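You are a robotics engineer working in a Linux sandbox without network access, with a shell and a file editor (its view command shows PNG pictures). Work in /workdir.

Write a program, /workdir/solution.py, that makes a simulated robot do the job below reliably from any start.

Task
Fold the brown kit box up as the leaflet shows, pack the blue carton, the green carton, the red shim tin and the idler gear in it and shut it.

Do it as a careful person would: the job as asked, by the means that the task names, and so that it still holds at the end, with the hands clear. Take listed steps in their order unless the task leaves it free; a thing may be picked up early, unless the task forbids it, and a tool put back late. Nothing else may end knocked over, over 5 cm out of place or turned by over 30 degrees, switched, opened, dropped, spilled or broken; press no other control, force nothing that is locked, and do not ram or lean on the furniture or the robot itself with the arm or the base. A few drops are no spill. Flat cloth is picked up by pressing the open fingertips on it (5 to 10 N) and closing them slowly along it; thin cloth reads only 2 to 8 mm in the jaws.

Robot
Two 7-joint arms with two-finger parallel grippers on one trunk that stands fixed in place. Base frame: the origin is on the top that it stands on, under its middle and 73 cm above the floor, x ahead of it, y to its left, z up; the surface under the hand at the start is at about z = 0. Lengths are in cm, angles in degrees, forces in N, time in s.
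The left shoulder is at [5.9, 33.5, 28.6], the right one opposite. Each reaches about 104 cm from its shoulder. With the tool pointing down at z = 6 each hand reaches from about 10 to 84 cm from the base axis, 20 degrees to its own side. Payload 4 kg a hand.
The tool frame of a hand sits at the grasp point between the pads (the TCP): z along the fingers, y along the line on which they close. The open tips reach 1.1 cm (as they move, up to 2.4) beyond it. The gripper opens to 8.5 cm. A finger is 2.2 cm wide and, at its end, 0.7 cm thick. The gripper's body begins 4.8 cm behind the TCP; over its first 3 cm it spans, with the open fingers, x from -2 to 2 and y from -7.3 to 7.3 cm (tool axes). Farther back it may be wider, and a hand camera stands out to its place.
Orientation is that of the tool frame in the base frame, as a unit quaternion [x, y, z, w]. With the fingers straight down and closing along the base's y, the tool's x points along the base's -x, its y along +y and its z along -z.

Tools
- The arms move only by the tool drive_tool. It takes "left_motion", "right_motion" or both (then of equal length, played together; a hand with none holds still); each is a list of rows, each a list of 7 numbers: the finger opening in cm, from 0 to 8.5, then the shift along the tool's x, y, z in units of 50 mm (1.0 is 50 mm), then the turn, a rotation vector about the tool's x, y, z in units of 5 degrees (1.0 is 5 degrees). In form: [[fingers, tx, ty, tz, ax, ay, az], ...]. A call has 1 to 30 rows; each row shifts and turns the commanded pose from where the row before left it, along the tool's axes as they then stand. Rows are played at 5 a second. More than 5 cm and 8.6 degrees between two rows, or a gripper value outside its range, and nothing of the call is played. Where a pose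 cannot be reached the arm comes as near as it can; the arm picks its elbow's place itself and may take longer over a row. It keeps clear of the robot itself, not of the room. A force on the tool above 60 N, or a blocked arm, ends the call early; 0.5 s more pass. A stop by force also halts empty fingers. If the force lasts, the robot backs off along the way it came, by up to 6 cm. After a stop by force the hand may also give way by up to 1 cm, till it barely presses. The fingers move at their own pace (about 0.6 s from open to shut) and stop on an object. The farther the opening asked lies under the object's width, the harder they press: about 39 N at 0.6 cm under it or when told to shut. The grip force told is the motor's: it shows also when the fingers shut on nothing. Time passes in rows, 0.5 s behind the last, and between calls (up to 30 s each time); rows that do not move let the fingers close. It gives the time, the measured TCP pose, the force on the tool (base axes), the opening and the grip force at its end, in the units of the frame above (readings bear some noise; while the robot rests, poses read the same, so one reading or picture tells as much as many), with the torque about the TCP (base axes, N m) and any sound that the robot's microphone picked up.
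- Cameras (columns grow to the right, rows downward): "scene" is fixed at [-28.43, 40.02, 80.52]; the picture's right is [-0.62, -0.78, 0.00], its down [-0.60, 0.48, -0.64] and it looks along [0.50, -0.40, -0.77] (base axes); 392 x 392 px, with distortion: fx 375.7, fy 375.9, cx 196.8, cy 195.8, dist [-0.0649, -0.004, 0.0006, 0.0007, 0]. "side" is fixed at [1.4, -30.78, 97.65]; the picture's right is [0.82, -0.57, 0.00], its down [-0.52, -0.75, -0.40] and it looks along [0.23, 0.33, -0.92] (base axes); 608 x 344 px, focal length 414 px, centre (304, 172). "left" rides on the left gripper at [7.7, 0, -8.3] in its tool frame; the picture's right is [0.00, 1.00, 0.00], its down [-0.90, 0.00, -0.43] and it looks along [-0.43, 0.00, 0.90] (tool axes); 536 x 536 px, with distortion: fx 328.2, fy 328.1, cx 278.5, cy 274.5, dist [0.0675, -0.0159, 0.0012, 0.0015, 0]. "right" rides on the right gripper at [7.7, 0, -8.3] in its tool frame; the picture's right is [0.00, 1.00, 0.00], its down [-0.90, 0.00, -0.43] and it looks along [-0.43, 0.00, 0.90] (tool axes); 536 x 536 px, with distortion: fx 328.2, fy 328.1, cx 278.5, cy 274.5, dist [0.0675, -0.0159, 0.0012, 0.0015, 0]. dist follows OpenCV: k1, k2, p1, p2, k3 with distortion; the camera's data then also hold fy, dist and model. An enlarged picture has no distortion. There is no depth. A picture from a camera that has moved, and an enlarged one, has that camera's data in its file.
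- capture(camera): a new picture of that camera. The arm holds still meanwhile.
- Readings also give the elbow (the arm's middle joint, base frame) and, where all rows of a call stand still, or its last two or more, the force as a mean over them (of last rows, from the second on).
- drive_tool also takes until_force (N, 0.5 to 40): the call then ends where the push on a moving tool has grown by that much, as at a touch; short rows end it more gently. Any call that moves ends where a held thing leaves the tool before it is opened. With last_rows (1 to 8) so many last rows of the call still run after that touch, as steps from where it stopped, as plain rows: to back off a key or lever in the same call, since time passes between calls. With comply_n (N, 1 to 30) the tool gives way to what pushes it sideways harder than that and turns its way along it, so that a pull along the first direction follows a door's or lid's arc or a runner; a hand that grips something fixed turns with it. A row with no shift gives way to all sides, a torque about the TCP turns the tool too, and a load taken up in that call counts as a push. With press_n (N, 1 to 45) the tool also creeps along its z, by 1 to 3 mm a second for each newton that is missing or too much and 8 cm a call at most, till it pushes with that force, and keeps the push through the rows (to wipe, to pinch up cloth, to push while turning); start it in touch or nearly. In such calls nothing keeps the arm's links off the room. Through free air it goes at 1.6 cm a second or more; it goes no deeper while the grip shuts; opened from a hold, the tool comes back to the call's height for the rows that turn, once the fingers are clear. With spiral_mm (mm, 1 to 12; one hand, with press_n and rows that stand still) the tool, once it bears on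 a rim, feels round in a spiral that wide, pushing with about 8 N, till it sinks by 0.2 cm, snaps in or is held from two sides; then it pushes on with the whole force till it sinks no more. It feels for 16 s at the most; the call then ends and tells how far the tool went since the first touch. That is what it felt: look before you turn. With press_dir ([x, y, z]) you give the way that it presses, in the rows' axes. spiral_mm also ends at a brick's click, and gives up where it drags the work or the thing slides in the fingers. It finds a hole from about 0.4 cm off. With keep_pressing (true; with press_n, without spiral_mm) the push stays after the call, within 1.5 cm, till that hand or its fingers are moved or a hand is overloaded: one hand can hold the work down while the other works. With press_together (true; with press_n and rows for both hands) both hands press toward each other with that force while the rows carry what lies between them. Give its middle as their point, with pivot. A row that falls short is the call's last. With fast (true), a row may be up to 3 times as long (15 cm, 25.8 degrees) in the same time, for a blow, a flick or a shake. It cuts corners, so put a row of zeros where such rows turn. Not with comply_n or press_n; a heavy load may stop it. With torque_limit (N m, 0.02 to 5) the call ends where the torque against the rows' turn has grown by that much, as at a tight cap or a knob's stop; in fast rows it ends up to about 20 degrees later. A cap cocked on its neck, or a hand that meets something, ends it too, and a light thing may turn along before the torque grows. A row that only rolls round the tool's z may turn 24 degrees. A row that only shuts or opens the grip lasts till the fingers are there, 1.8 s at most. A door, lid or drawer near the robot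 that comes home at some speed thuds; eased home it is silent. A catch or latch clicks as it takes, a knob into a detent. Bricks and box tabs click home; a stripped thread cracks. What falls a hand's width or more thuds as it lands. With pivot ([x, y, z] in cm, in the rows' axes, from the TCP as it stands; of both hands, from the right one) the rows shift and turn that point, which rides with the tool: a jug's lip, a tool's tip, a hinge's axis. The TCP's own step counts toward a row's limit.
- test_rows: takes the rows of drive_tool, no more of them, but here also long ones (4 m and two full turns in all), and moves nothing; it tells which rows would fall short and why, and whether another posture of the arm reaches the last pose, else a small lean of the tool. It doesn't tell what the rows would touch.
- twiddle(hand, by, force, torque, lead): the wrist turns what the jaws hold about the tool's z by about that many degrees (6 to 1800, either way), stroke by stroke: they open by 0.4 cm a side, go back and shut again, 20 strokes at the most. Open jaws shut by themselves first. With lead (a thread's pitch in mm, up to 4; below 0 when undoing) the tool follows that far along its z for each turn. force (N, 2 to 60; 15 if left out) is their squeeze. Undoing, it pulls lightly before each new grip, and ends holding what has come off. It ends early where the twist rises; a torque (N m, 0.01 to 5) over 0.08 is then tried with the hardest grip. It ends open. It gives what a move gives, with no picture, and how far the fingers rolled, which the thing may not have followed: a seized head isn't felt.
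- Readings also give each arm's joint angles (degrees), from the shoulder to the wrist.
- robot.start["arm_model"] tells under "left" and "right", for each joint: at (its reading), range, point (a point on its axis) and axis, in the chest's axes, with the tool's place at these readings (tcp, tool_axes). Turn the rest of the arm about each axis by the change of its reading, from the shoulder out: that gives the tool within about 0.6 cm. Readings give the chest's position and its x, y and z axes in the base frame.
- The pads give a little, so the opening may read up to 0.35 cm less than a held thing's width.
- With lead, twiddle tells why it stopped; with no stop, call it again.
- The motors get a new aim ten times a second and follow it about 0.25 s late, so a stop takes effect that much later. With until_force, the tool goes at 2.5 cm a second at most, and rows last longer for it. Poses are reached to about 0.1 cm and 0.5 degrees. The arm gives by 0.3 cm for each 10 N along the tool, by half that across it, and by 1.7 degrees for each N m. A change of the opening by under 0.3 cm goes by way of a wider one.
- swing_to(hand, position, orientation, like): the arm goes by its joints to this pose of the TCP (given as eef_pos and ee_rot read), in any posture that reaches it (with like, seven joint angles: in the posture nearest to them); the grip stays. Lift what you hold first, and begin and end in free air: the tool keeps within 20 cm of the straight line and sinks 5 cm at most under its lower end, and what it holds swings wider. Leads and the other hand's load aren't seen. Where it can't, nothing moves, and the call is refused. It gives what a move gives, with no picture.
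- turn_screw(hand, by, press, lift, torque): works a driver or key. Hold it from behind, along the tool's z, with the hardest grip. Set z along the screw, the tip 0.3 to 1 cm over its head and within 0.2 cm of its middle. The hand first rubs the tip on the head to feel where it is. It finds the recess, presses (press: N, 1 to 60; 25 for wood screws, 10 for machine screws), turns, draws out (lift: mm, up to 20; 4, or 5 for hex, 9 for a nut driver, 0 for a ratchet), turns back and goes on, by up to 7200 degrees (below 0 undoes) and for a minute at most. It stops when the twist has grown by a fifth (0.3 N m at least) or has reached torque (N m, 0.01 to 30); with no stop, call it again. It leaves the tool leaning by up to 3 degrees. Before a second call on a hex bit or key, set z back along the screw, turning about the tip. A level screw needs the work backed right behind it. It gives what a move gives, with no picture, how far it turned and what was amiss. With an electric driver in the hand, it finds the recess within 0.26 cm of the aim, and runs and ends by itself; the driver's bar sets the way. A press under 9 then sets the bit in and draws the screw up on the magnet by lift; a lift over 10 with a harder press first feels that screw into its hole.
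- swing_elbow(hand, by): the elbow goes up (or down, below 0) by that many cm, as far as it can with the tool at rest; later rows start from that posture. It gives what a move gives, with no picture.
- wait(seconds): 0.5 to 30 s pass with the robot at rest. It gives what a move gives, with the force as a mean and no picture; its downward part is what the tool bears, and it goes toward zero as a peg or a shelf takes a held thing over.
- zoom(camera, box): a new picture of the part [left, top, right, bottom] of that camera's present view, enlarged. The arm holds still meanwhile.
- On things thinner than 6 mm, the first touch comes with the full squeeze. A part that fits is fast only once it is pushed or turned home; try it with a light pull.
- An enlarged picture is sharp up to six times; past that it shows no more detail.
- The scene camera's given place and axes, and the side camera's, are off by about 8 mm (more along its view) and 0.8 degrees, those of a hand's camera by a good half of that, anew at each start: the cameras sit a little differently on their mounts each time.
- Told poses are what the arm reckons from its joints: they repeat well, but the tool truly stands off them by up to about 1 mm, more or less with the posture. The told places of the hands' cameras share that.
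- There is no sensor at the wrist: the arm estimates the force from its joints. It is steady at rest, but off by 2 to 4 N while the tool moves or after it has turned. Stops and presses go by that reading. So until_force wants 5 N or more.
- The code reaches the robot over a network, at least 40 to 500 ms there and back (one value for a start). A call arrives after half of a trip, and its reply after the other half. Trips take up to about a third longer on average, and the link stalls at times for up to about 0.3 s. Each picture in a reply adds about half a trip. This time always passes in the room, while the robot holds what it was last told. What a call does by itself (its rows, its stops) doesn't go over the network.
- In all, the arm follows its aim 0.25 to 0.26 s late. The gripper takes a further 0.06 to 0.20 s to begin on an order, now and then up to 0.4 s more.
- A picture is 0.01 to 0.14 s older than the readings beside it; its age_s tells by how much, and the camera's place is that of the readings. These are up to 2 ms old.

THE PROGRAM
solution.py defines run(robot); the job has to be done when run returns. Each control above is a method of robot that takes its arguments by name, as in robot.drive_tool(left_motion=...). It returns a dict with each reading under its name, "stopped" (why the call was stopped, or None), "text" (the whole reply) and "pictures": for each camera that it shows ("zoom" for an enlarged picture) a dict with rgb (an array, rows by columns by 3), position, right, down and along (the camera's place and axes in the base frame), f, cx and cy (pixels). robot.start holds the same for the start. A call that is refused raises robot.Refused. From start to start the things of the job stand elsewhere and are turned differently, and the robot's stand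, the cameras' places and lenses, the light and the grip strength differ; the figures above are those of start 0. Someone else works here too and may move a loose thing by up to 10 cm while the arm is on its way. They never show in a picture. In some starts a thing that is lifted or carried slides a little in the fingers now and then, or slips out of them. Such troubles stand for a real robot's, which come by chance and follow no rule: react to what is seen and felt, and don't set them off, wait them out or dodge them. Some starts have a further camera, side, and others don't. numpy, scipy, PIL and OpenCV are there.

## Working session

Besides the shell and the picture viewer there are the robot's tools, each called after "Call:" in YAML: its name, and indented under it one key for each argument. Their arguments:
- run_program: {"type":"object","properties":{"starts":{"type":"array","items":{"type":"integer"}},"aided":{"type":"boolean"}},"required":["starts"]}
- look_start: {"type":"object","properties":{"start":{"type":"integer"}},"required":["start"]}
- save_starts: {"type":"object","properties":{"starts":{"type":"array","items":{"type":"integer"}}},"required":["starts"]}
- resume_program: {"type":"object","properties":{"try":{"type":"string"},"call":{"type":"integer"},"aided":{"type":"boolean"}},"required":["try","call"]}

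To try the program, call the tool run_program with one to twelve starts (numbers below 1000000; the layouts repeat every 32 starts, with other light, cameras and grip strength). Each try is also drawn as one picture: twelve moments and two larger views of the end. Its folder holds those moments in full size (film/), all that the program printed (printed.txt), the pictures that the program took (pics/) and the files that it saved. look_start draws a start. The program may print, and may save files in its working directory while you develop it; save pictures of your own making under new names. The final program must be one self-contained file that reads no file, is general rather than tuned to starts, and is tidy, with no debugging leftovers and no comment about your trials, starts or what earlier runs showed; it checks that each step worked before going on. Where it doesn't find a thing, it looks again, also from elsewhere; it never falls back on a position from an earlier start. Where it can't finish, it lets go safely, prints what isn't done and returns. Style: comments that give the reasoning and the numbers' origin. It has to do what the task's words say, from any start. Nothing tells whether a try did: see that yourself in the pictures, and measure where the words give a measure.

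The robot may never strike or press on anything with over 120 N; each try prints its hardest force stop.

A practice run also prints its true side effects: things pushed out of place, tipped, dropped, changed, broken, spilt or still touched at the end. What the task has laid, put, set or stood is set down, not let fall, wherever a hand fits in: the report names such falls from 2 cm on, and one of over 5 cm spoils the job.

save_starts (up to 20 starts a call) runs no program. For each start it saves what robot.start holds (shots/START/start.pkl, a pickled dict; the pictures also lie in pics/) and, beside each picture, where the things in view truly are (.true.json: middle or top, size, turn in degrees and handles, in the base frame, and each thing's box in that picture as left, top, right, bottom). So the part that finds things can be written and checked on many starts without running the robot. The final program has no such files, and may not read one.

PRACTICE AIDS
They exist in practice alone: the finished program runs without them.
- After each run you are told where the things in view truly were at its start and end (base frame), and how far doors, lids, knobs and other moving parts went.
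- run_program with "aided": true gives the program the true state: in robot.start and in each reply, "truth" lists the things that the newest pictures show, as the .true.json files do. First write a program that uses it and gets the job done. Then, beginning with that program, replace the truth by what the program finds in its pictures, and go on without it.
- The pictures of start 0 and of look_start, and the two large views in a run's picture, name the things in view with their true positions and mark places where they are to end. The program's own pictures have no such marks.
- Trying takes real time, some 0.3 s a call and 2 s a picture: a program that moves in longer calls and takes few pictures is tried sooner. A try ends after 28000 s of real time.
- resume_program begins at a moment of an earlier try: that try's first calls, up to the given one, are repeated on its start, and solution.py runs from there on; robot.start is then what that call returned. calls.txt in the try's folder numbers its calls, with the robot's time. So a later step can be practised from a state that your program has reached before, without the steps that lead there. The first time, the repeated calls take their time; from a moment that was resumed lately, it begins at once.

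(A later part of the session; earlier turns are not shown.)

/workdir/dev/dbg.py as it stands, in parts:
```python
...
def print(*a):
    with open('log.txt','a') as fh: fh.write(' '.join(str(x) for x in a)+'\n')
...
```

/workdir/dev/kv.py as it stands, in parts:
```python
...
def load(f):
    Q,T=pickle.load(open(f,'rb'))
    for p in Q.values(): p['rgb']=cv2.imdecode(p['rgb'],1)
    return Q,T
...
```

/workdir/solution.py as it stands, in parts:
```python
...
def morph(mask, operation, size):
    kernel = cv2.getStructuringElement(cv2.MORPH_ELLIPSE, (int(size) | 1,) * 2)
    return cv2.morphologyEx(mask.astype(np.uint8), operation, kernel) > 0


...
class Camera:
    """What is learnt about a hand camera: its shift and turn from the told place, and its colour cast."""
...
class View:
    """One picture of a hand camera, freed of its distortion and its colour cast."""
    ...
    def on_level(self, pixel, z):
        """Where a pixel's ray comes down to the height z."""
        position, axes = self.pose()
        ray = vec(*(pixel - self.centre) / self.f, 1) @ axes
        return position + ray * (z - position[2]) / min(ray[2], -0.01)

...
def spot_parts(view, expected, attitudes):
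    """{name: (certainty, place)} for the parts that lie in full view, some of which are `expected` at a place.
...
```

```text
truly, parts that move: brown kit box left front ear turns from 90 (shut) to 0 (open) degrees: -0 at the start, -69.4 to 160.3 on the way, 89.5 at the end; brown kit box left side turns from 90 (shut) to 0 (open) degrees: 0 at the start, -0.1 to 158 on the way, 89.3 at the end; brown kit box inner wall turns from 90 (shut) to 0 (open) degrees: 0 at the start, 0 to 108.8 on the way, 94.3 at the end; brown kit box wall top turns from 90 (shut) to 0 (open) degrees: -0 at the start, -0 to 96.2 on the way, 84.7 at the end; brown kit box right front ear turns from 90 (shut) to 0 (open) degrees: -0 at the start, -66.5 to 160.2 on the way, 89.5 at the end; brown kit box front wall turns from 90 (shut) to 0 (open) degrees: -0 at the start, -0.1 to 90.7 on the way, 89.3 at the end; brown kit box left back ear turns from 90 (shut) to 0 (open) degrees: 0 at the start, -69.4 to 162.5 on the way, 89.4 at the end; brown kit box right side turns from 90 (shut) to 0 (open) degrees: 0 at the start, 0 to 157.1 on the way, 89.3 at the end
Trouble while trying to pack the parts: the green carton is not squarely in the fingers
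The box is folded, packed and shut.
```

```bash
cd /workdir && cat vw | head -20; for s in 147 148; do ls runs/085_start$s/pics/*.png | xargs -n1 basename | tr '\n' ' ' | sed 's/.png//g'; echo; echo; done; ls runs/085_start145/film; ls runs/085_start145/pics/*.png | xargs -n1 basename | tr '\n' ' ' | sed 's/.png//g'
```

```text
#!/bin/bash
cd /workdir; d=$(ls -d runs/* | tail -1); rm -f v/a.png; tail -1 $d/calls.txt; python3 dev/mont.py v/a.png ${1:-3} ${2:-450} $d/pics/*zoom.png
000_left 000_right 000_scene 000_side 006_left 007_right 010_left 011_right 014_left 015_right 017_left 018_right 026_left 027_right 035_left 036_right 046_left 047_right 058_left 059_right 069_left 070_right 080_left 081_right 096_left 097_right 115_left 116_right 125_left 126_right 134_left 136_right 144_left 145_right 192_left 193_right 203_left 204_right 212_left 222_left 225_left 226_right 233_left 243_left 246_left 247_right 255_left 265_left 268_left 269_right 276_right 289_left 290_right 297_right 310_right 313_left 314_right 322_right 331_right 334_left 336_right 344_left 345_right 349_left 351_left 352_right 368_left 369_right 

000_left 000_right 000_scene 000_side 006_left 007_right 009_left 010_right 020_right 032_right 035_left 036_right 044_left 045_right 053_left 054_right 064_left 065_right 076_left 077_right 086_left 088_right 096_left 097_right 112_left 113_right 131_left 132_right 141_left 142_right 150_left 151_right 159_left 160_right 207_left 208_right 218_left 219_right 227_right 236_left 237_right 245_left 255_left 258_left 259_right 266_right 276_right 279_left 280_right 289_right 298_right 301_left 302_right 310_left 319_left 323_left 324_right 333_left 334_right 338_left 340_left 341_right 357_left 358_right 

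00_0s.png
01_31s.png
02_71s.png
03_95s.png
04_122s.png
05_153s.png
06_221s.png
07_279s.png
08_354s.png
09_443s.png
10_613s.png
11_711s.png
```

View /workdir/runs/085_start145/film.png

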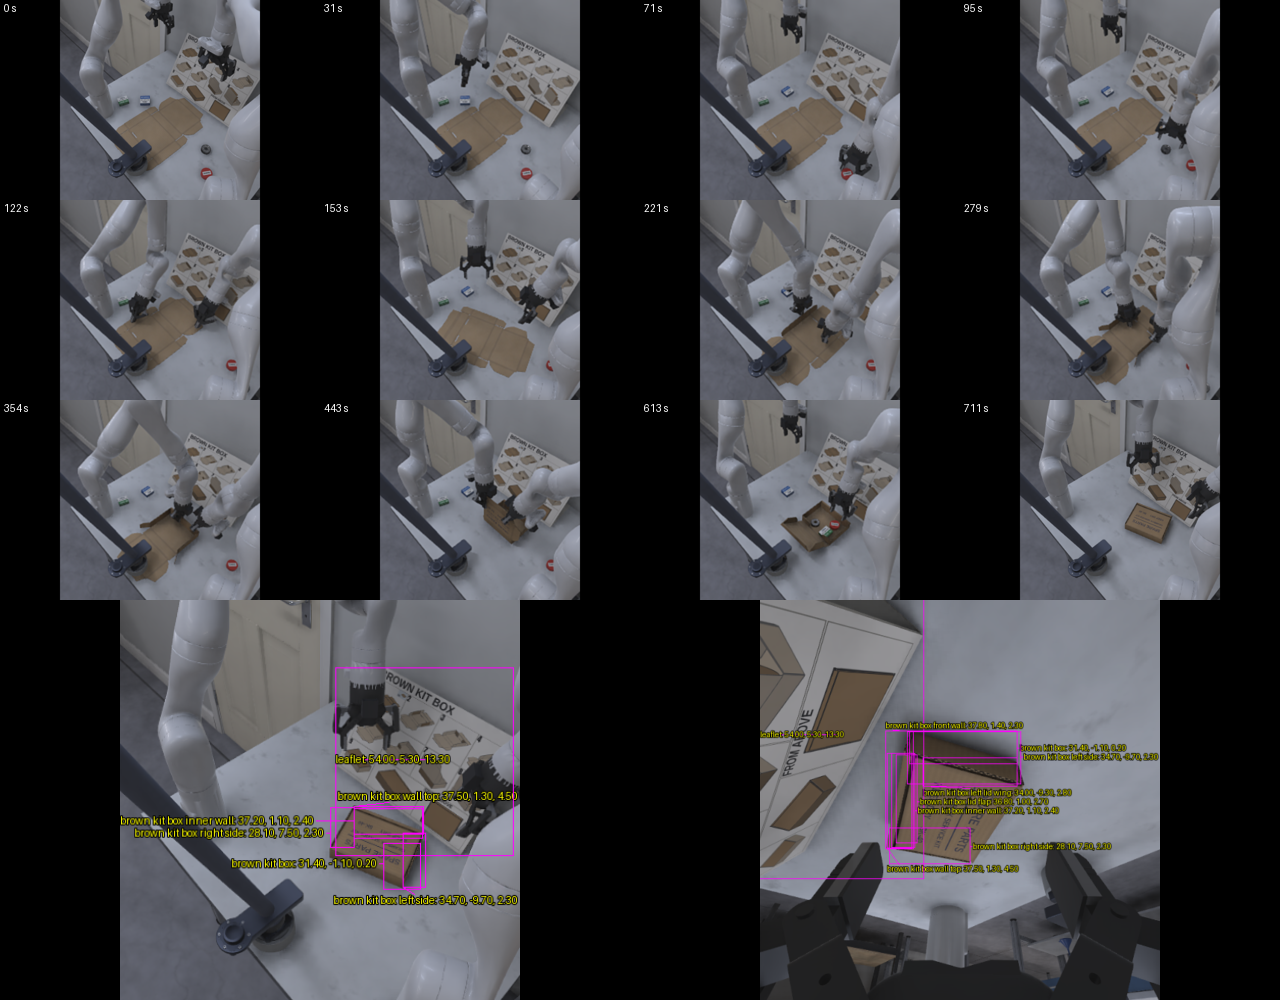

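```bash
cd /workdir && python3 - <<'EOF'
import cv2, glob, numpy as np
from PIL import Image
fs=sorted(glob.glob('runs/085_start145/film/*.png'))
ims=[cv2.imread(f,0) for f in fs]; print(ims[0].shape)
h,w=ims[0].shape
# patches on the leaflet (film tile is 200 px wide)
for (cx,cy) in [(125,55),(118,65),(165,95),(150,85),(185,75)]:
    x,y=int(cx*w/200),int(cy*h/200); r=int(7*w/200)
    up=lambda a: cv2.resize(a,None,fx=4,fy=4,interpolation=cv2.INTER_CUBIC)
    t=up(ims[1][y-r:y+r,x-r:x+r]); out=[]
    for im in ims:
        m=cv2.matchTemplate(up(im[y-r-6:y+r+6,x-r-6:x+r+6]),t,cv2.TM_CCOEFF_NORMED); _,v,_,p=cv2.minMaxLoc(m)
        out.append(f"{p[0]/4-6:+.1f},{p[1]/4-6:+.1f}" if v>0.85 else "   --    ")
    print(' | '.join(out))
names=['runs/085_start148/pics/227_right.png','runs/085_start148/pics/237_right.png','runs/085_start148/pics/266_right.png','runs/085_start147/pics/276_right.png','runs/085_start147/pics/290_right.png','runs/085_start147/pics/349_left.png']
o=Image.new('RGB',(1200,800))
for i,n in enumerate(names): o.paste(Image.open(n).convert('RGB').resize((400,400)),(400*(i%3),400*(i//3)))
o.save('v/chk147_148.png')
EOF
```

```text
(400, 640)
   --     | +0.0,+0.0 | +0.0,+0.0 | +0.0,+0.0 | +0.0,+0.0 | +0.0,+0.0 | +4.0,-1.0 |    --     | +4.0,-1.0 | +4.0,-1.0 |    --     |    --    
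-0.5,+0.0 | +0.0,+0.0 | +0.0,+0.0 | +0.0,+0.0 | +0.0,+0.0 | +0.0,+0.0 | +3.8,-1.2 | +3.8,-1.2 |    --     | +3.8,-1.2 | +3.8,-1.2 |    --    
+0.0,-2.5 | +0.0,+0.0 | +0.0,-6.0 | +0.0,-2.5 | +0.0,+6.0 | +0.0,+0.0 | +0.0,-4.8 | +0.0,+0.8 | +0.0,-6.0 | +0.0,+6.0 | +0.0,+0.0 | +0.0,-1.5
+0.5,+0.5 | +0.0,+0.0 |    --     |    --     |    --     |    --     |    --     |    --     |    --     |    --     |    --     |    --    
-6.0,-6.0 | -6.0,-6.0 | -6.0,-6.0 | -6.0,-6.0 | -6.0,-6.0 | -6.0,-6.0 | -6.0,-6.0 | -6.0,-6.0 | -6.0,-6.0 | -6.0,-6.0 | -6.0,-6.0 | -6.0,-6.0
```

View /workdir/v/chk147_148.png

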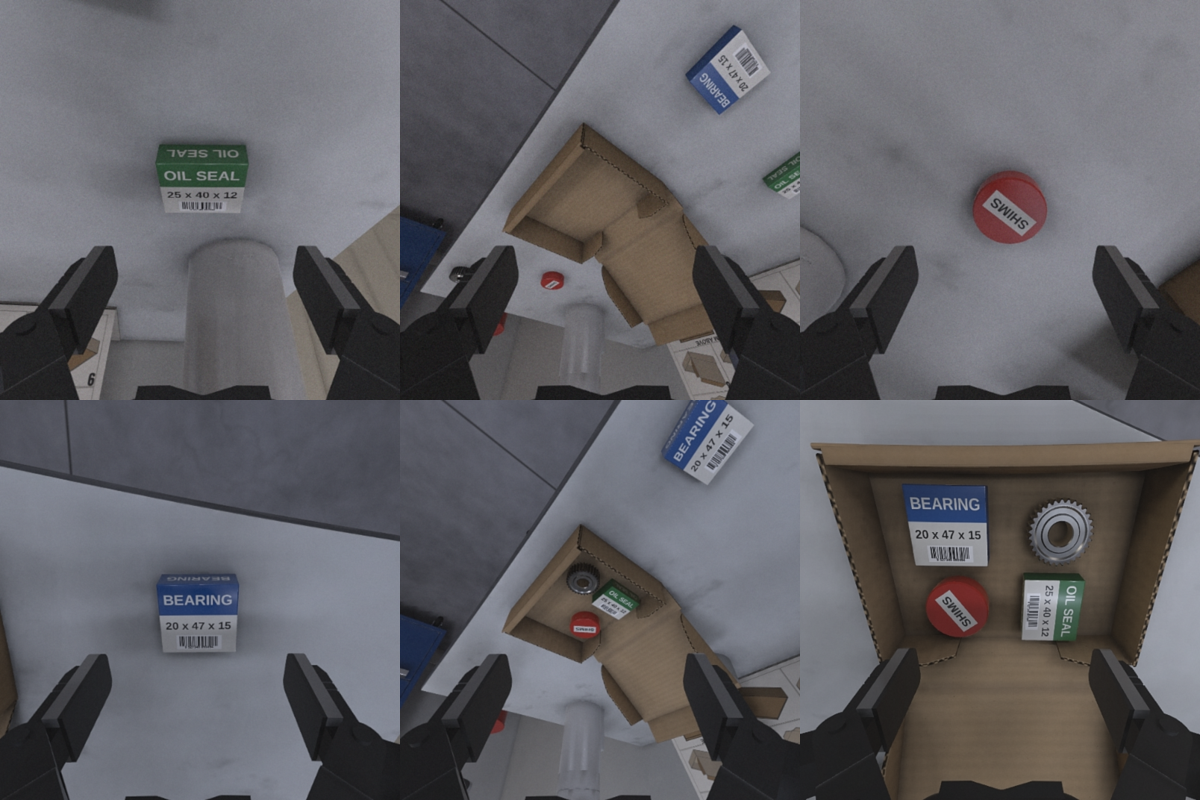

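```bash
cd /workdir && python3 - <<'EOF'
import json, numpy as np
from PIL import Image
import solution as S
for n in ('219_right','227_right','237_right','245_left'):
    p=json.load(open(f'runs/085_start148/pics/{n}.json')); p['rgb']=np.array(Image.open(f'runs/085_start148/pics/{n}.png').convert('RGB'))
    p.setdefault('f',p.get('fx'))
    v=S.View(p,S.Camera())
    m=S.morph((v.green>0.1)&(v.green>v.warm)&~v.hidden,2,3)
    px=np.argwhere(m)[:,::-1]
    f=S.spot_parts(v,{},dict.fromkeys(S.PARTS,S.RIGHT_WAY_UP)).get('green carton')
    print(n, 'paint at', v.on_level(np.median(px,0),1.4).round(1) if len(px) else None, 'fit', f and np.round(f[1],1))
EOF
cmp solution.py final_084.py && echo same
```

```text
219_right paint at None fit None
227_right paint at [ 19.9 -27.1   1.4] fit [ 18.2 -27.5 -79. ]
237_right paint at [ 14.1 -19.9   1.4] fit None
245_left paint at [ 13.4 -20.8   1.4] fit [ 11.8 -21.2 -80. ]
same
```

Call:
run_program:
  starts: [149,150,151,152,153,154,155,156,157,158,159,160]

```text
start 149: the program ran to its end; ended at 614 s after 290 calls; force stops 0; side effects: none; picture: runs/086_start149/film.png
truly, at the start (base frame, cm): brown kit box middle [18.8, -0.8, 0.2], turned 73.0 degrees; blue carton middle [31.5, -21.3, 1.0], turned -91.0 degrees; brown kit box inside top [18.6, -0.7, 0.3], turned 73.0 degrees; green carton middle [26.8, -28.9, 0.9], turned -34.0 degrees; red shim tin middle [29.7, 21.4, 0.9], turned -155.0 degrees; idler gear middle [22.7, 30.9, 0.9], turned 160.0 degrees; brown kit box inner wall middle [32.2, -4.9, 0.2], turned to 0.0 degrees (shut 90.0, open 0.0); brown kit box wall top middle [29.8, -4.2, 0.2], turned to -0.0 degrees (shut 90.0, open 0.0); brown kit box right front ear middle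 [31.0, 7.2, 0.2], turned to -0.0 degrees (shut 90.0, open 0.0); brown kit box left front ear middle [24.3, -14.3, 0.2], turned to -0.0 degrees (shut 90.0, open 0.0); brown kit box front wall middle [27.5, -3.5, 0.2], turned to -0.0 degrees (shut 90.0, open 0.0); brown kit box right side middle [22.2, 10.0, 0.2], turned to 0.0 degrees (shut 90.0, open 0.0); brown kit box left side middle [15.4, -11.6, 0.2], turned to 0.0 degrees (shut 90.0, open 0.0); brown kit box right back ear middle [13.5, 12.7, 0.2], turned to 0.0 degrees (shut 90.0, open 0.0)
truly, at the end (base frame, cm): brown kit box middle [31.0, -1.3, 0.2], turned 109.0 degrees; blue carton middle [32.0, 3.0, 1.3], turned -71.0 degrees; brown kit box inside top [30.8, -1.3, 0.3], turned 109.0 degrees; green carton middle [26.5, 1.0, 1.2], turned 19.0 degrees; red shim tin middle [34.4, -4.0, 1.2], turned -126.0 degrees; idler gear middle [29.4, -5.6, 1.2], turned 179.0 degrees; brown kit box left lid wing middle [33.4, -9.6, 2.8], turned to 92.9 degrees (shut 90.0, open 0.0); brown kit box right front ear middle [35.1, 7.0, 2.3], turned to 89.5 degrees (shut 90.0, open 0.0); brown kit box left side middle [34.0, -9.9, 2.3], turned to 89.2 degrees (shut 90.0, open 0.0); brown kit box wall top middle [37.2, 0.9, 4.5], turned to 84.5 degrees (shut 90.0, open 0.0); brown kit box left front ear middle [39.3, -5.2, 2.3], turned to 89.5 degrees (shut 90.0, open 0.0); brown kit box right lid wing middle [27.7, 6.7, 2.8], turned to 93.8 degrees (shut 90.0, open 0.0); brown kit box lid flap middle [36.4, 0.6, 2.6], turned to 86.1 degrees (shut 90.0, open 0.0); brown kit box front wall middle [37.5, 1.0, 2.3], turned to 89.3 degrees (shut 90.0, open 0.0); brown kit box inner wall middle [36.8, 0.8, 2.4], turned to 94.5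 degrees (shut 90.0, open 0.0); brown kit box right side middle [27.9, 7.4, 2.3], turned to 89.2 degrees (shut 90.0, open 0.0)
truly, parts that move: brown kit box inner wall turns from 90 (shut) to 0 (open) degrees: 0 at the start, 0 to 108.5 on the way, 94.5 at the end; brown kit box wall top turns from 90 (shut) to 0 (open) degrees: -0 at the start, -0 to 98 on the way, 84.5 at the end; brown kit box right front ear turns from 90 (shut) to 0 (open) degrees: -0 at the start, -69.3 to 160.4 on the way, 89.5 at the end; brown kit box left front ear turns from 90 (shut) to 0 (open) degrees: -0 at the start, -69.9 to 159.5 on the way, 89.5 at the end; brown kit box front wall turns from 90 (shut) to 0 (open) degrees: -0 at the start, -0 to 90.7 on the way, 89.3 at the end; brown kit box right side turns from 90 (shut) to 0 (open) degrees: 0 at the start, 0 to 157.9 on the way, 89.2 at the end; brown kit box left side turns from 90 (shut) to 0 (open) degrees: 0 at the start, 0 to 158.1 on the way, 89.2 at the end; brown kit box right back ear turns from 90 (shut) to 0 (open) degrees: 0 at the start, -69.3 to 161.9 on the way, 89.1 at the end
Trouble while trying to pack the parts: the green carton has moved
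The box is folded, packed and shut.

start 150: the program ran to its end; ended at 499 s after 269 calls; force stops 0; side effects: none; picture: runs/086_start150/film.png
truly, at the start (base frame, cm): brown kit box middle [23.6, 2.4, 0.2], turned 96.0 degrees; blue carton middle [32.7, -19.1, 1.0], turned -15.0 degrees; brown kit box inside top [23.4, 2.4, 0.3], turned 96.0 degrees; green carton middle [20.2, -21.1, 0.9], turned -126.0 degrees; red shim tin middle [31.5, 25.6, 0.9], turned 62.0 degrees; idler gear middle [12.4, 25.2, 0.9], turned 132.0 degrees; brown kit box left front ear middle [33.9, -8.0, 0.2], turned to -0.0 degrees (shut 90.0, open 0.0); brown kit box inner wall middle [37.5, 3.8, 0.2], turned to 0.0 degrees (shut 90.0, open 0.0); brown kit box wall top middle [35.1, 3.5, 0.2], turned to -0.0 degrees (shut 90.0, open 0.0); brown kit box front wall middle [32.6, 3.3, 0.2], turned to -0.0 degrees (shut 90.0, open 0.0); brown kit box left side middle [24.7, -8.9, 0.2], turned to 0.0 degrees (shut 90.0, open 0.0); brown kit box left back ear middle [15.7, -9.7, 0.2], turned to 0.0 degrees (shut 90.0, open 0.0); brown kit box right front ear middle [31.7, 14.5, 0.2], turned to -0.0 degrees (shut 90.0, open 0.0); brown kit box back wall middle [14.5, 1.5, 0.2], turned to -0.0 degrees (shut 90.0, open 0.0); brown kit box right side middle [22.5, 13.7, 0.2], turned to 0.0 degrees (shut 90.0, open 0.0)
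truly, at the end (base frame, cm): brown kit box middle [31.1, -1.3, 0.2], turned 110.0 degrees; blue carton middle [32.4, 3.2, 1.3], turned 20.0 degrees; brown kit box inside top [31.0, -1.4, 0.3], turned 110.0 degrees; green carton middle [26.8, 1.2, 1.2], turned -160.0 degrees; red shim tin middle [34.9, -3.9, 1.2], turned 92.0 degrees; idler gear middle [29.6, -5.6, 1.2], turned 151.0 degrees; brown kit box left lid wing middle [33.6, -9.5, 2.8], turned to 94.7 degrees (shut 90.0, open 0.0); brown kit box right front ear middle [35.1, 7.0, 2.3], turned to 89.5 degrees (shut 90.0, open 0.0); brown kit box left side middle [34.3, -9.9, 2.3], turned to 89.1 degrees (shut 90.0, open 0.0); brown kit box wall top middle [37.4, 0.9, 4.5], turned to 85.4 degrees (shut 90.0, open 0.0); brown kit box left front ear middle [39.5, -5.1, 2.3], turned to 89.5 degrees (shut 90.0, open 0.0); brown kit box lid flap middle [36.6, 0.7, 2.6], turned to 86.2 degrees (shut 90.0, open 0.0); brown kit box front wall middle [37.7, 1.1, 2.3], turned to 89.3 degrees (shut 90.0, open 0.0); brown kit box inner wall middle [37.0, 0.8, 2.4], turned to 93.6 degrees (shut 90.0, open 0.0); brown kit box right lid wing middle [27.8, 6.6, 2.8], turned to 94.8 degrees (shut 90.0, open 0.0); brown kit box right side middle [28.0, 7.3, 2.3], turned to 89.1 degrees (shut 90.0, open 0.0)
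truly, parts that move: brown kit box left front ear turns from 90 (shut) to 0 (open) degrees: -0 at the start, -68.5 to 158.6 on the way, 89.5 at the end; brown kit box inner wall turns from 90 (shut) to 0 (open) degrees: 0 at the start, 0 to 109.5 on the way, 93.6 at the end; brown kit box wall top turns from 90 (shut) to 0 (open) degrees: -0 at the start, -0 to 97.6 on the way, 85.4 at the end; brown kit box front wall turns from 90 (shut) to 0 (open) degrees: -0 at the start, -0 to 90.7 on the way, 89.3 at the end; brown kit box left side turns from 90 (shut) to 0 (open) degrees: 0 at the start, 0 to 157.7 on the way, 89.1 at the end; brown kit box left back ear turns from 90 (shut) to 0 (open) degrees: 0 at the start, -68.4 to 163.6 on the way, 89.4 at the end; brown kit box right front ear turns from 90 (shut) to 0 (open) degrees: -0 at the start, -68.3 to 159.2 on the way, 89.5 at the end; brown kit box back wall turns from 90 (shut) to 0 (open) degrees: -0 at the start, -0.6 to 90.6 on the way, 87.1 at the end
The box is folded, packed and shut.

start 151: the program ran to its end; ended at 565 s after 291 calls; force stops 0; side effects: none; picture: runs/086_start151/film.png
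truly, at the start (base frame, cm): brown kit box middle [17.9, 0.1, 0.2], turned 113.0 degrees; blue carton middle [27.2, -29.9, 1.0], turned 62.0 degrees; brown kit box inside top [17.8, 0.0, 0.3], turned 113.0 degrees; green carton middle [14.6, -29.2, 0.9], turned 101.0 degrees; red shim tin middle [26.8, 23.3, 0.9], turned 110.0 degrees; idler gear middle [10.4, 22.8, 0.9], turned 31.0 degrees; brown kit box inner wall middle [30.8, 5.7, 0.2], turned to 0.0 degrees (shut 90.0, open 0.0); brown kit box wall top middle [28.5, 4.7, 0.2], turned to -0.0 degrees (shut 90.0, open 0.0); brown kit box front wall middle [26.3, 3.7, 0.2], turned to -0.0 degrees (shut 90.0, open 0.0); brown kit box left front ear middle [30.9, -6.6, 0.2], turned to -0.0 degrees (shut 90.0, open 0.0); brown kit box right front ear middle [21.9, 14.2, 0.2], turned to -0.0 degrees (shut 90.0, open 0.0); brown kit box left side middle [22.4, -10.3, 0.2], turned to 0.0 degrees (shut 90.0, open 0.0); brown kit box right side middle [13.4, 10.5, 0.2], turned to 0.0 degrees (shut 90.0, open 0.0)
truly, at the end (base frame, cm): brown kit box middle [31.2, -1.5, 0.2], turned 109.0 degrees; blue carton middle [34.5, -4.4, 1.3], turned 108.0 degrees; brown kit box inside top [31.1, -1.5, 0.3], turned 109.0 degrees; green carton middle [26.8, 1.1, 1.2], turned 109.0 degrees; red shim tin middle [32.4, 2.9, 1.2], turned 139.0 degrees; idler gear middle [29.6, -6.0, 1.2], turned 79.0 degrees; brown kit box left lid wing middle [33.6, -9.8, 2.8], turned to 92.9 degrees (shut 90.0, open 0.0); brown kit box right front ear middle [35.4, 6.8, 2.3], turned to 89.5 degrees (shut 90.0, open 0.0); brown kit box left side middle [34.2, -10.2, 2.3], turned to 89.1 degrees (shut 90.0, open 0.0); brown kit box wall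 top middle [37.5, 0.7, 4.5], turned to 82.8 degrees (shut 90.0, open 0.0); brown kit box left front ear middle [39.6, -5.5, 2.3], turned to 89.5 degrees (shut 90.0, open 0.0); brown kit box right lid wing middle [28.1, 6.5, 2.8], turned to 94.5 degrees (shut 90.0, open 0.0); brown kit box lid flap middle [36.7, 0.4, 2.6], turned to 86.2 degrees (shut 90.0, open 0.0); brown kit box front wall middle [37.8, 0.8, 2.3], turned to 89.3 degrees (shut 90.0, open 0.0); brown kit box right side middle [28.3, 7.2, 2.3], turned to 89.1 degrees (shut 90.0, open 0.0); brown kit box inner wall middle [37.1, 0.5, 2.4], turned to 96.2 degrees (shut 90.0, open 0.0)
truly, parts that move: brown kit box inner wall turns from 90 (shut) to 0 (open) degrees: 0 at the start, 0 to 110.7 on the way, 96.2 at the end; brown kit box wall top turns from 90 (shut) to 0 (open) degrees: -0 at the start, -0 to 97.3 on the way, 82.8 at the end; brown kit box front wall turns from 90 (shut) to 0 (open) degrees: -0 at the start, -0 to 90.7 on the way, 89.3 at the end; brown kit box left front ear turns from 90 (shut) to 0 (open) degrees: -0 at the start, -69.8 to 159.3 on the way, 89.5 at the end; brown kit box right front ear turns from 90 (shut) to 0 (open) degrees: -0 at the start, -68.8 to 159.5 on the way, 89.5 at the end; brown kit box left side turns from 90 (shut) to 0 (open) degrees: 0 at the start, 0 to 158.1 on the way, 89.1 at the end; brown kit box right side turns from 90 (shut) to 0 (open) degrees: 0 at the start, 0 to 157.8 on the way, 89.1 at the end; brown kit box right back ear turns from 90 (shut) to 0 (open) degrees: 0 at the start, -68.7 to 163.4 on the way, 89.5 at the end
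Trouble while trying to pack the parts: the green carton is not where it should be
The box is folded, packed and shut.

start 152: the program ran to its end; ended at 561 s after 276 calls; force stops 0; side effects: none; picture: runs/086_start152/film.png
truly, at the start (base frame, cm): brown kit box middle [19.6, 4.0, 0.2], turned 122.0 degrees; blue carton middle [31.1, -20.8, 1.0], turned 138.0 degrees; brown kit box inside top [19.4, 3.9, 0.3], turned 122.0 degrees; green carton middle [13.0, -24.7, 0.9], turned -179.0 degrees; red shim tin middle [35.0, 23.1, 0.9], turned -24.0 degrees; idler gear middle [30.7, 31.6, 0.9], turned -172.0 degrees; brown kit box left front ear middle [33.4, -0.7, 0.2], turned to -0.0 degrees (shut 90.0, open 0.0); brown kit box inner wall middle [31.5, 11.4, 0.2], turned to 0.0 degrees (shut 90.0, open 0.0); brown kit box left side middle [25.5, -5.6, 0.2], turned to 0.0 degrees (shut 90.0, open 0.0); brown kit box wall top middle [29.4, 10.1, 0.2], turned to -0.0 degrees (shut 90.0, open 0.0); brown kit box front wall middle [27.3, 8.8, 0.2], turned to -0.0 degrees (shut 90.0, open 0.0); brown kit box left back ear middle [17.8, -10.3, 0.2], turned to 0.0 degrees (shut 90.0, open 0.0); brown kit box right front ear middle [21.6, 18.5, 0.2], turned to -0.0 degrees (shut 90.0, open 0.0); brown kit box left lid wing middle [9.7, -14.1, 0.2], turned to 0.0 degrees (shut 90.0, open 0.0); brown kit box back wall middle [11.8, -0.7, 0.2], turned to -0.0 degrees (shut 90.0, open 0.0); brown kit box right side middle [13.6, 13.7, 0.2], turned to 0.0 degrees (shut 90.0, open 0.0)
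truly, at the end (base frame, cm): brown kit box middle [31.1, -1.2, 0.2], turned 109.0 degrees; blue carton middle [34.6, -3.8, 1.3], turned 109.0 degrees; brown kit box inside top [30.9, -1.3, 0.3], turned 109.0 degrees; green carton middle [29.1, -5.7, 1.2], turned -161.0 degrees; red shim tin middle [32.1, 3.1, 1.2], turned 6.0 degrees; idler gear middle [26.8, 1.3, 1.2], turned -153.0 degrees; brown kit box left lid wing middle [33.5, -9.5, 2.6], turned to 92.5 degrees (shut 90.0, open 0.0); brown kit box left side middle [34.1, -9.9, 2.3], turned to 89.4 degrees (shut 90.0, open 0.0); brown kit box right front ear middle [35.1, 7.1, 2.3], turned to 89.5 degrees (shut 90.0, open 0.0); brown kit box wall top middle [37.3, 1.0, 4.5], turned to 85.0 degrees (shut 90.0, open 0.0); brown kit box left front ear middle [39.4, -5.1, 2.3], turned to 89.5 degrees (shut 90.0, open 0.0); brown kit box front wall middle [37.6, 1.1, 2.3], turned to 89.3 degrees (shut 90.0, open 0.0); brown kit box inner wall middle [36.9, 0.9, 2.4], turned to 94.1 degrees (shut 90.0, open 0.0); brown kit box right side middle [28.0, 7.5, 2.3], turned to 89.4 degrees (shut 90.0, open 0.0); brown kit box right lid wing middle [27.8, 6.8, 2.6], turned to 93.8 degrees (shut 90.0, open 0.0); brown kit box lid flap middle [36.5, 0.7, 2.4], turned to 85.1 degrees (shut 90.0, open 0.0)
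truly, parts that move: brown kit box left front ear turns from 90 (shut) to 0 (open) degrees: -0 at the start, -69.6 to 158.7 on the way, 89.5 at the end; brown kit box inner wall turns from 90 (shut) to 0 (open) degrees: 0 at the start, 0 to 108.7 on the way, 94.1 at the end; brown kit box left side turns from 90 (shut) to 0 (open) degrees: 0 at the start, -0.1 to 158 on the way, 89.4 at the end; brown kit box wall top turns from 90 (shut) to 0 (open) degrees: -0 at the start, -0 to 98.4 on the way, 85 at the end; brown kit box front wall turns from 90 (shut) to 0 (open) degrees: -0 at the start, -0.1 to 90.7 on the way, 89.3 at the end; brown kit box left back ear turns from 90 (shut) to 0 (open) degrees: 0 at the start, -69.6 to 160.7 on the way, 89.5 at the end; brown kit box right front ear turns from 90 (shut) to 0 (open) degrees: -0 at the start, -68.6 to 158.2 on the way, 89.5 at the end; brown kit box left lid wing turns from 90 (shut) to 0 (open) degrees: 0 at the start, -0.2 to 168 on the way, 92.5 at the end
The box is folded, packed and shut.

start 153: the program ran to its end; ended at 642 s after 318 calls; force stops 0; side effects: none; picture: runs/086_start153/film.png
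truly, at the start (base frame, cm): brown kit box middle [21.2, -4.7, 0.2], turned 82.0 degrees; blue carton middle [26.1, -29.7, 1.0], turned 64.0 degrees; brown kit box inside top [21.0, -4.7, 0.3], turned 82.0 degrees; green carton middle [-0.1, -23.8, 0.9], turned 98.0 degrees; red shim tin middle [18.1, 18.5, 0.9], turned 104.0 degrees; idler gear middle [7.8, 15.0, 0.9], turned -94.0 degrees; brown kit box right front ear middle [31.9, 5.2, 0.2], turned to -0.0 degrees (shut 90.0, open 0.0); brown kit box inner wall middle [35.1, -6.6, 0.2], turned to -0.0 degrees (shut 90.0, open 0.0); brown kit box wall top middle [32.6, -6.3, 0.2], turned to -0.0 degrees (shut 90.0, open 0.0); brown kit box front wall middle [30.2, -6.0, 0.2], turned to -0.0 degrees (shut 90.0, open 0.0); brown kit box left front ear middle [28.8, -17.2, 0.2], turned to -0.0 degrees (shut 90.0, open 0.0); brown kit box right side middle [22.7, 6.5, 0.2], turned to 0.0 degrees (shut 90.0, open 0.0); brown kit box left side middle [19.6, -15.9, 0.2], turned to 0.0 degrees (shut 90.0, open 0.0)
truly, at the end (base frame, cm): brown kit box middle [31.0, -1.2, 0.2], turned 110.0 degrees; blue carton middle [26.7, 1.1, 1.3], turned 110.0 degrees; brown kit box inside top [30.9, -1.3, 0.3], turned 110.0 degrees; green carton middle [34.7, -3.8, 1.2], turned 20.0 degrees; red shim tin middle [29.3, -5.8, 1.2], turned 144.0 degrees; idler gear middle [32.2, 3.2, 1.2], turned 17.0 degrees; brown kit box left lid wing middle [33.6, -9.5, 2.8], turned to 92.6 degrees (shut 90.0, open 0.0); brown kit box right front ear middle [35.0, 7.1, 2.3], turned to 89.5 degrees (shut 90.0, open 0.0); brown kit box left side middle [34.2, -9.8, 2.3], turned to 89.1 degrees (shut 90.0, open 0.0); brown kit box wall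 top middle [37.2, 1.0, 4.5], turned to 84.4 degrees (shut 90.0, open 0.0); brown kit box left front ear middle [39.4, -5.0, 2.3], turned to 89.5 degrees (shut 90.0, open 0.0); brown kit box lid flap middle [36.4, 0.8, 2.7], turned to 86.3 degrees (shut 90.0, open 0.0); brown kit box front wall middle [37.5, 1.2, 2.3], turned to 89.3 degrees (shut 90.0, open 0.0); brown kit box right lid wing middle [27.6, 6.6, 2.8], turned to 95.0 degrees (shut 90.0, open 0.0); brown kit box inner wall middle [36.9, 0.9, 2.4], turned to 94.6 degrees (shut 90.0, open 0.0); brown kit box right side middle [27.8, 7.4, 2.3], turned to 89.1 degrees (shut 90.0, open 0.0)
truly, parts that move: brown kit box right front ear turns from 90 (shut) to 0 (open) degrees: -0 at the start, -69.4 to 160.6 on the way, 89.5 at the end; brown kit box inner wall turns from 90 (shut) to 0 (open) degrees: -0 at the start, -0 to 107.3 on the way, 94.6 at the end; brown kit box wall top turns from 90 (shut) to 0 (open) degrees: -0 at the start, -0 to 97.5 on the way, 84.4 at the end; brown kit box front wall turns from 90 (shut) to 0 (open) degrees: -0 at the start, -0 to 90.7 on the way, 89.3 at the end; brown kit box left front ear turns from 90 (shut) to 0 (open) degrees: -0 at the start, -69.2 to 159.3 on the way, 89.5 at the end; brown kit box right side turns from 90 (shut) to 0 (open) degrees: 0 at the start, -0.1 to 158 on the way, 89.1 at the end; brown kit box left side turns from 90 (shut) to 0 (open) degrees: 0 at the start, 0 to 157.9 on the way, 89.1 at the end; brown kit box right back ear turns from 90 (shut) to 0 (open) degrees: 0 at the start, -69.3 to 160.4 on the way, 89.4 at the end
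The box is folded, packed and shut.

start 154: the program ran to its end; ended at 566 s after 288 calls; force stops 0; side effects: none; picture: runs/086_start154/film.png
truly, at the start (base frame, cm): brown kit box middle [23.6, 1.4, 0.2], turned 84.0 degrees; blue carton middle [28.5, -28.8, 1.0], turned -161.0 degrees; brown kit box inside top [23.4, 1.4, 0.3], turned 84.0 degrees; green carton middle [25.1, -18.1, 0.9], turned -145.0 degrees; red shim tin middle [20.0, 34.2, 0.9], turned 7.0 degrees; idler gear middle [28.6, 20.2, 0.9], turned 145.0 degrees; brown kit box right front ear middle [34.0, 11.7, 0.2], turned to -0.0 degrees (shut 90.0, open 0.0); brown kit box left front ear middle [31.6, -10.8, 0.2], turned to -0.0 degrees (shut 90.0, open 0.0); brown kit box right side middle [24.7, 12.7, 0.2], turned to 0.0 degrees (shut 90.0, open 0.0); brown kit box inner wall middle [37.5, 0.0, 0.2], turned to 0.0 degrees (shut 90.0, open 0.0); brown kit box wall top middle [35.1, 0.2, 0.2], turned to -0.0 degrees (shut 90.0, open 0.0); brown kit box front wall middle [32.6, 0.5, 0.2], turned to -0.0 degrees (shut 90.0, open 0.0); brown kit box right back ear middle [15.8, 13.6, 0.2], turned to 0.0 degrees (shut 90.0, open 0.0); brown kit box left side middle [22.4, -9.8, 0.2], turned to 0.0 degrees (shut 90.0, open 0.0); brown kit box back wall middle [14.5, 2.4, 0.2], turned to -0.0 degrees (shut 90.0, open 0.0); brown kit box right lid wing middle [6.8, 13.5, 0.2], turned to 0.0 degrees (shut 90.0, open 0.0)
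truly, at the end (base frame, cm): brown kit box middle [31.0, -1.2, 0.2], turned 109.0 degrees; blue carton middle [34.4, -4.1, 1.3], turned -162.0 degrees; brown kit box inside top [30.8, -1.2, 0.3], turned 109.0 degrees; green carton middle [26.6, 1.3, 1.2], turned -161.0 degrees; red shim tin middle [29.3, -5.7, 1.2], turned 26.0 degrees; idler gear middle [32.4, 3.1, 1.2], turned -176.0 degrees; brown kit box left lid wing middle [33.3, -9.4, 2.7], turned to 95.4 degrees (shut 90.0, open 0.0); brown kit box right front ear middle [35.1, 7.1, 2.3], turned to 89.5 degrees (shut 90.0, open 0.0); brown kit box left side middle [34.0, -9.8, 2.3], turned to 90.2 degrees (shut 90.0, open 0.0); brown kit box wall top middle [37.2, 1.0, 4.5], turned to 88.7 degrees (shut 90.0, open 0.0); brown kit box left front ear middle [39.3, -5.1, 2.3], turned to 89.5 degrees (shut 90.0, open 0.0); brown kit box front wall middle [37.6, 1.1, 2.3], turned to 89.3 degrees (shut 90.0, open 0.0); brown kit box right lid wing middle [27.8, 6.8, 2.7], turned to 95.2 degrees (shut 90.0, open 0.0); brown kit box right side middle [28.0, 7.5, 2.3], turned to 90.2 degrees (shut 90.0, open 0.0); brown kit box inner wall middle [36.9, 0.9, 2.4], turned to 90.3 degrees (shut 90.0, open 0.0); brown kit box lid flap middle [36.5, 0.7, 2.5], turned to 85.5 degrees (shut 90.0, open 0.0)
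truly, parts that move: brown kit box right front ear turns from 90 (shut) to 0 (open) degrees: -0 at the start, -70.2 to 158.7 on the way, 89.5 at the end; brown kit box left front ear turns from 90 (shut) to 0 (open) degrees: -0 at the start, -68.5 to 160.6 on the way, 89.5 at the end; brown kit box right side turns from 90 (shut) to 0 (open) degrees: 0 at the start, -0.1 to 158.2 on the way, 90.2 at the end; brown kit box inner wall turns from 90 (shut) to 0 (open) degrees: 0 at the start, 0 to 108.6 on the way, 90.3 at the end; brown kit box wall top turns from 90 (shut) to 0 (open) degrees: -0 at the start, -0 to 98.1 on the way, 88.7 at the end; brown kit box front wall turns from 90 (shut) to 0 (open) degrees: -0 at the start, -0 to 90.7 on the way, 89.3 at the end; brown kit box right back ear turns from 90 (shut) to 0 (open) degrees: 0 at the start, -70.1 to 162.8 on the way, 89.4 at the end; brown kit box left side turns from 90 (shut) to 0 (open) degrees: 0 at the start, 0 to 157.7 on the way, 90.2 at the end
The box is folded, packed and shut.

start 155: the program ran to its end; ended at 532 s after 267 calls; force stops 0; side effects: none; picture: runs/086_start155/film.png
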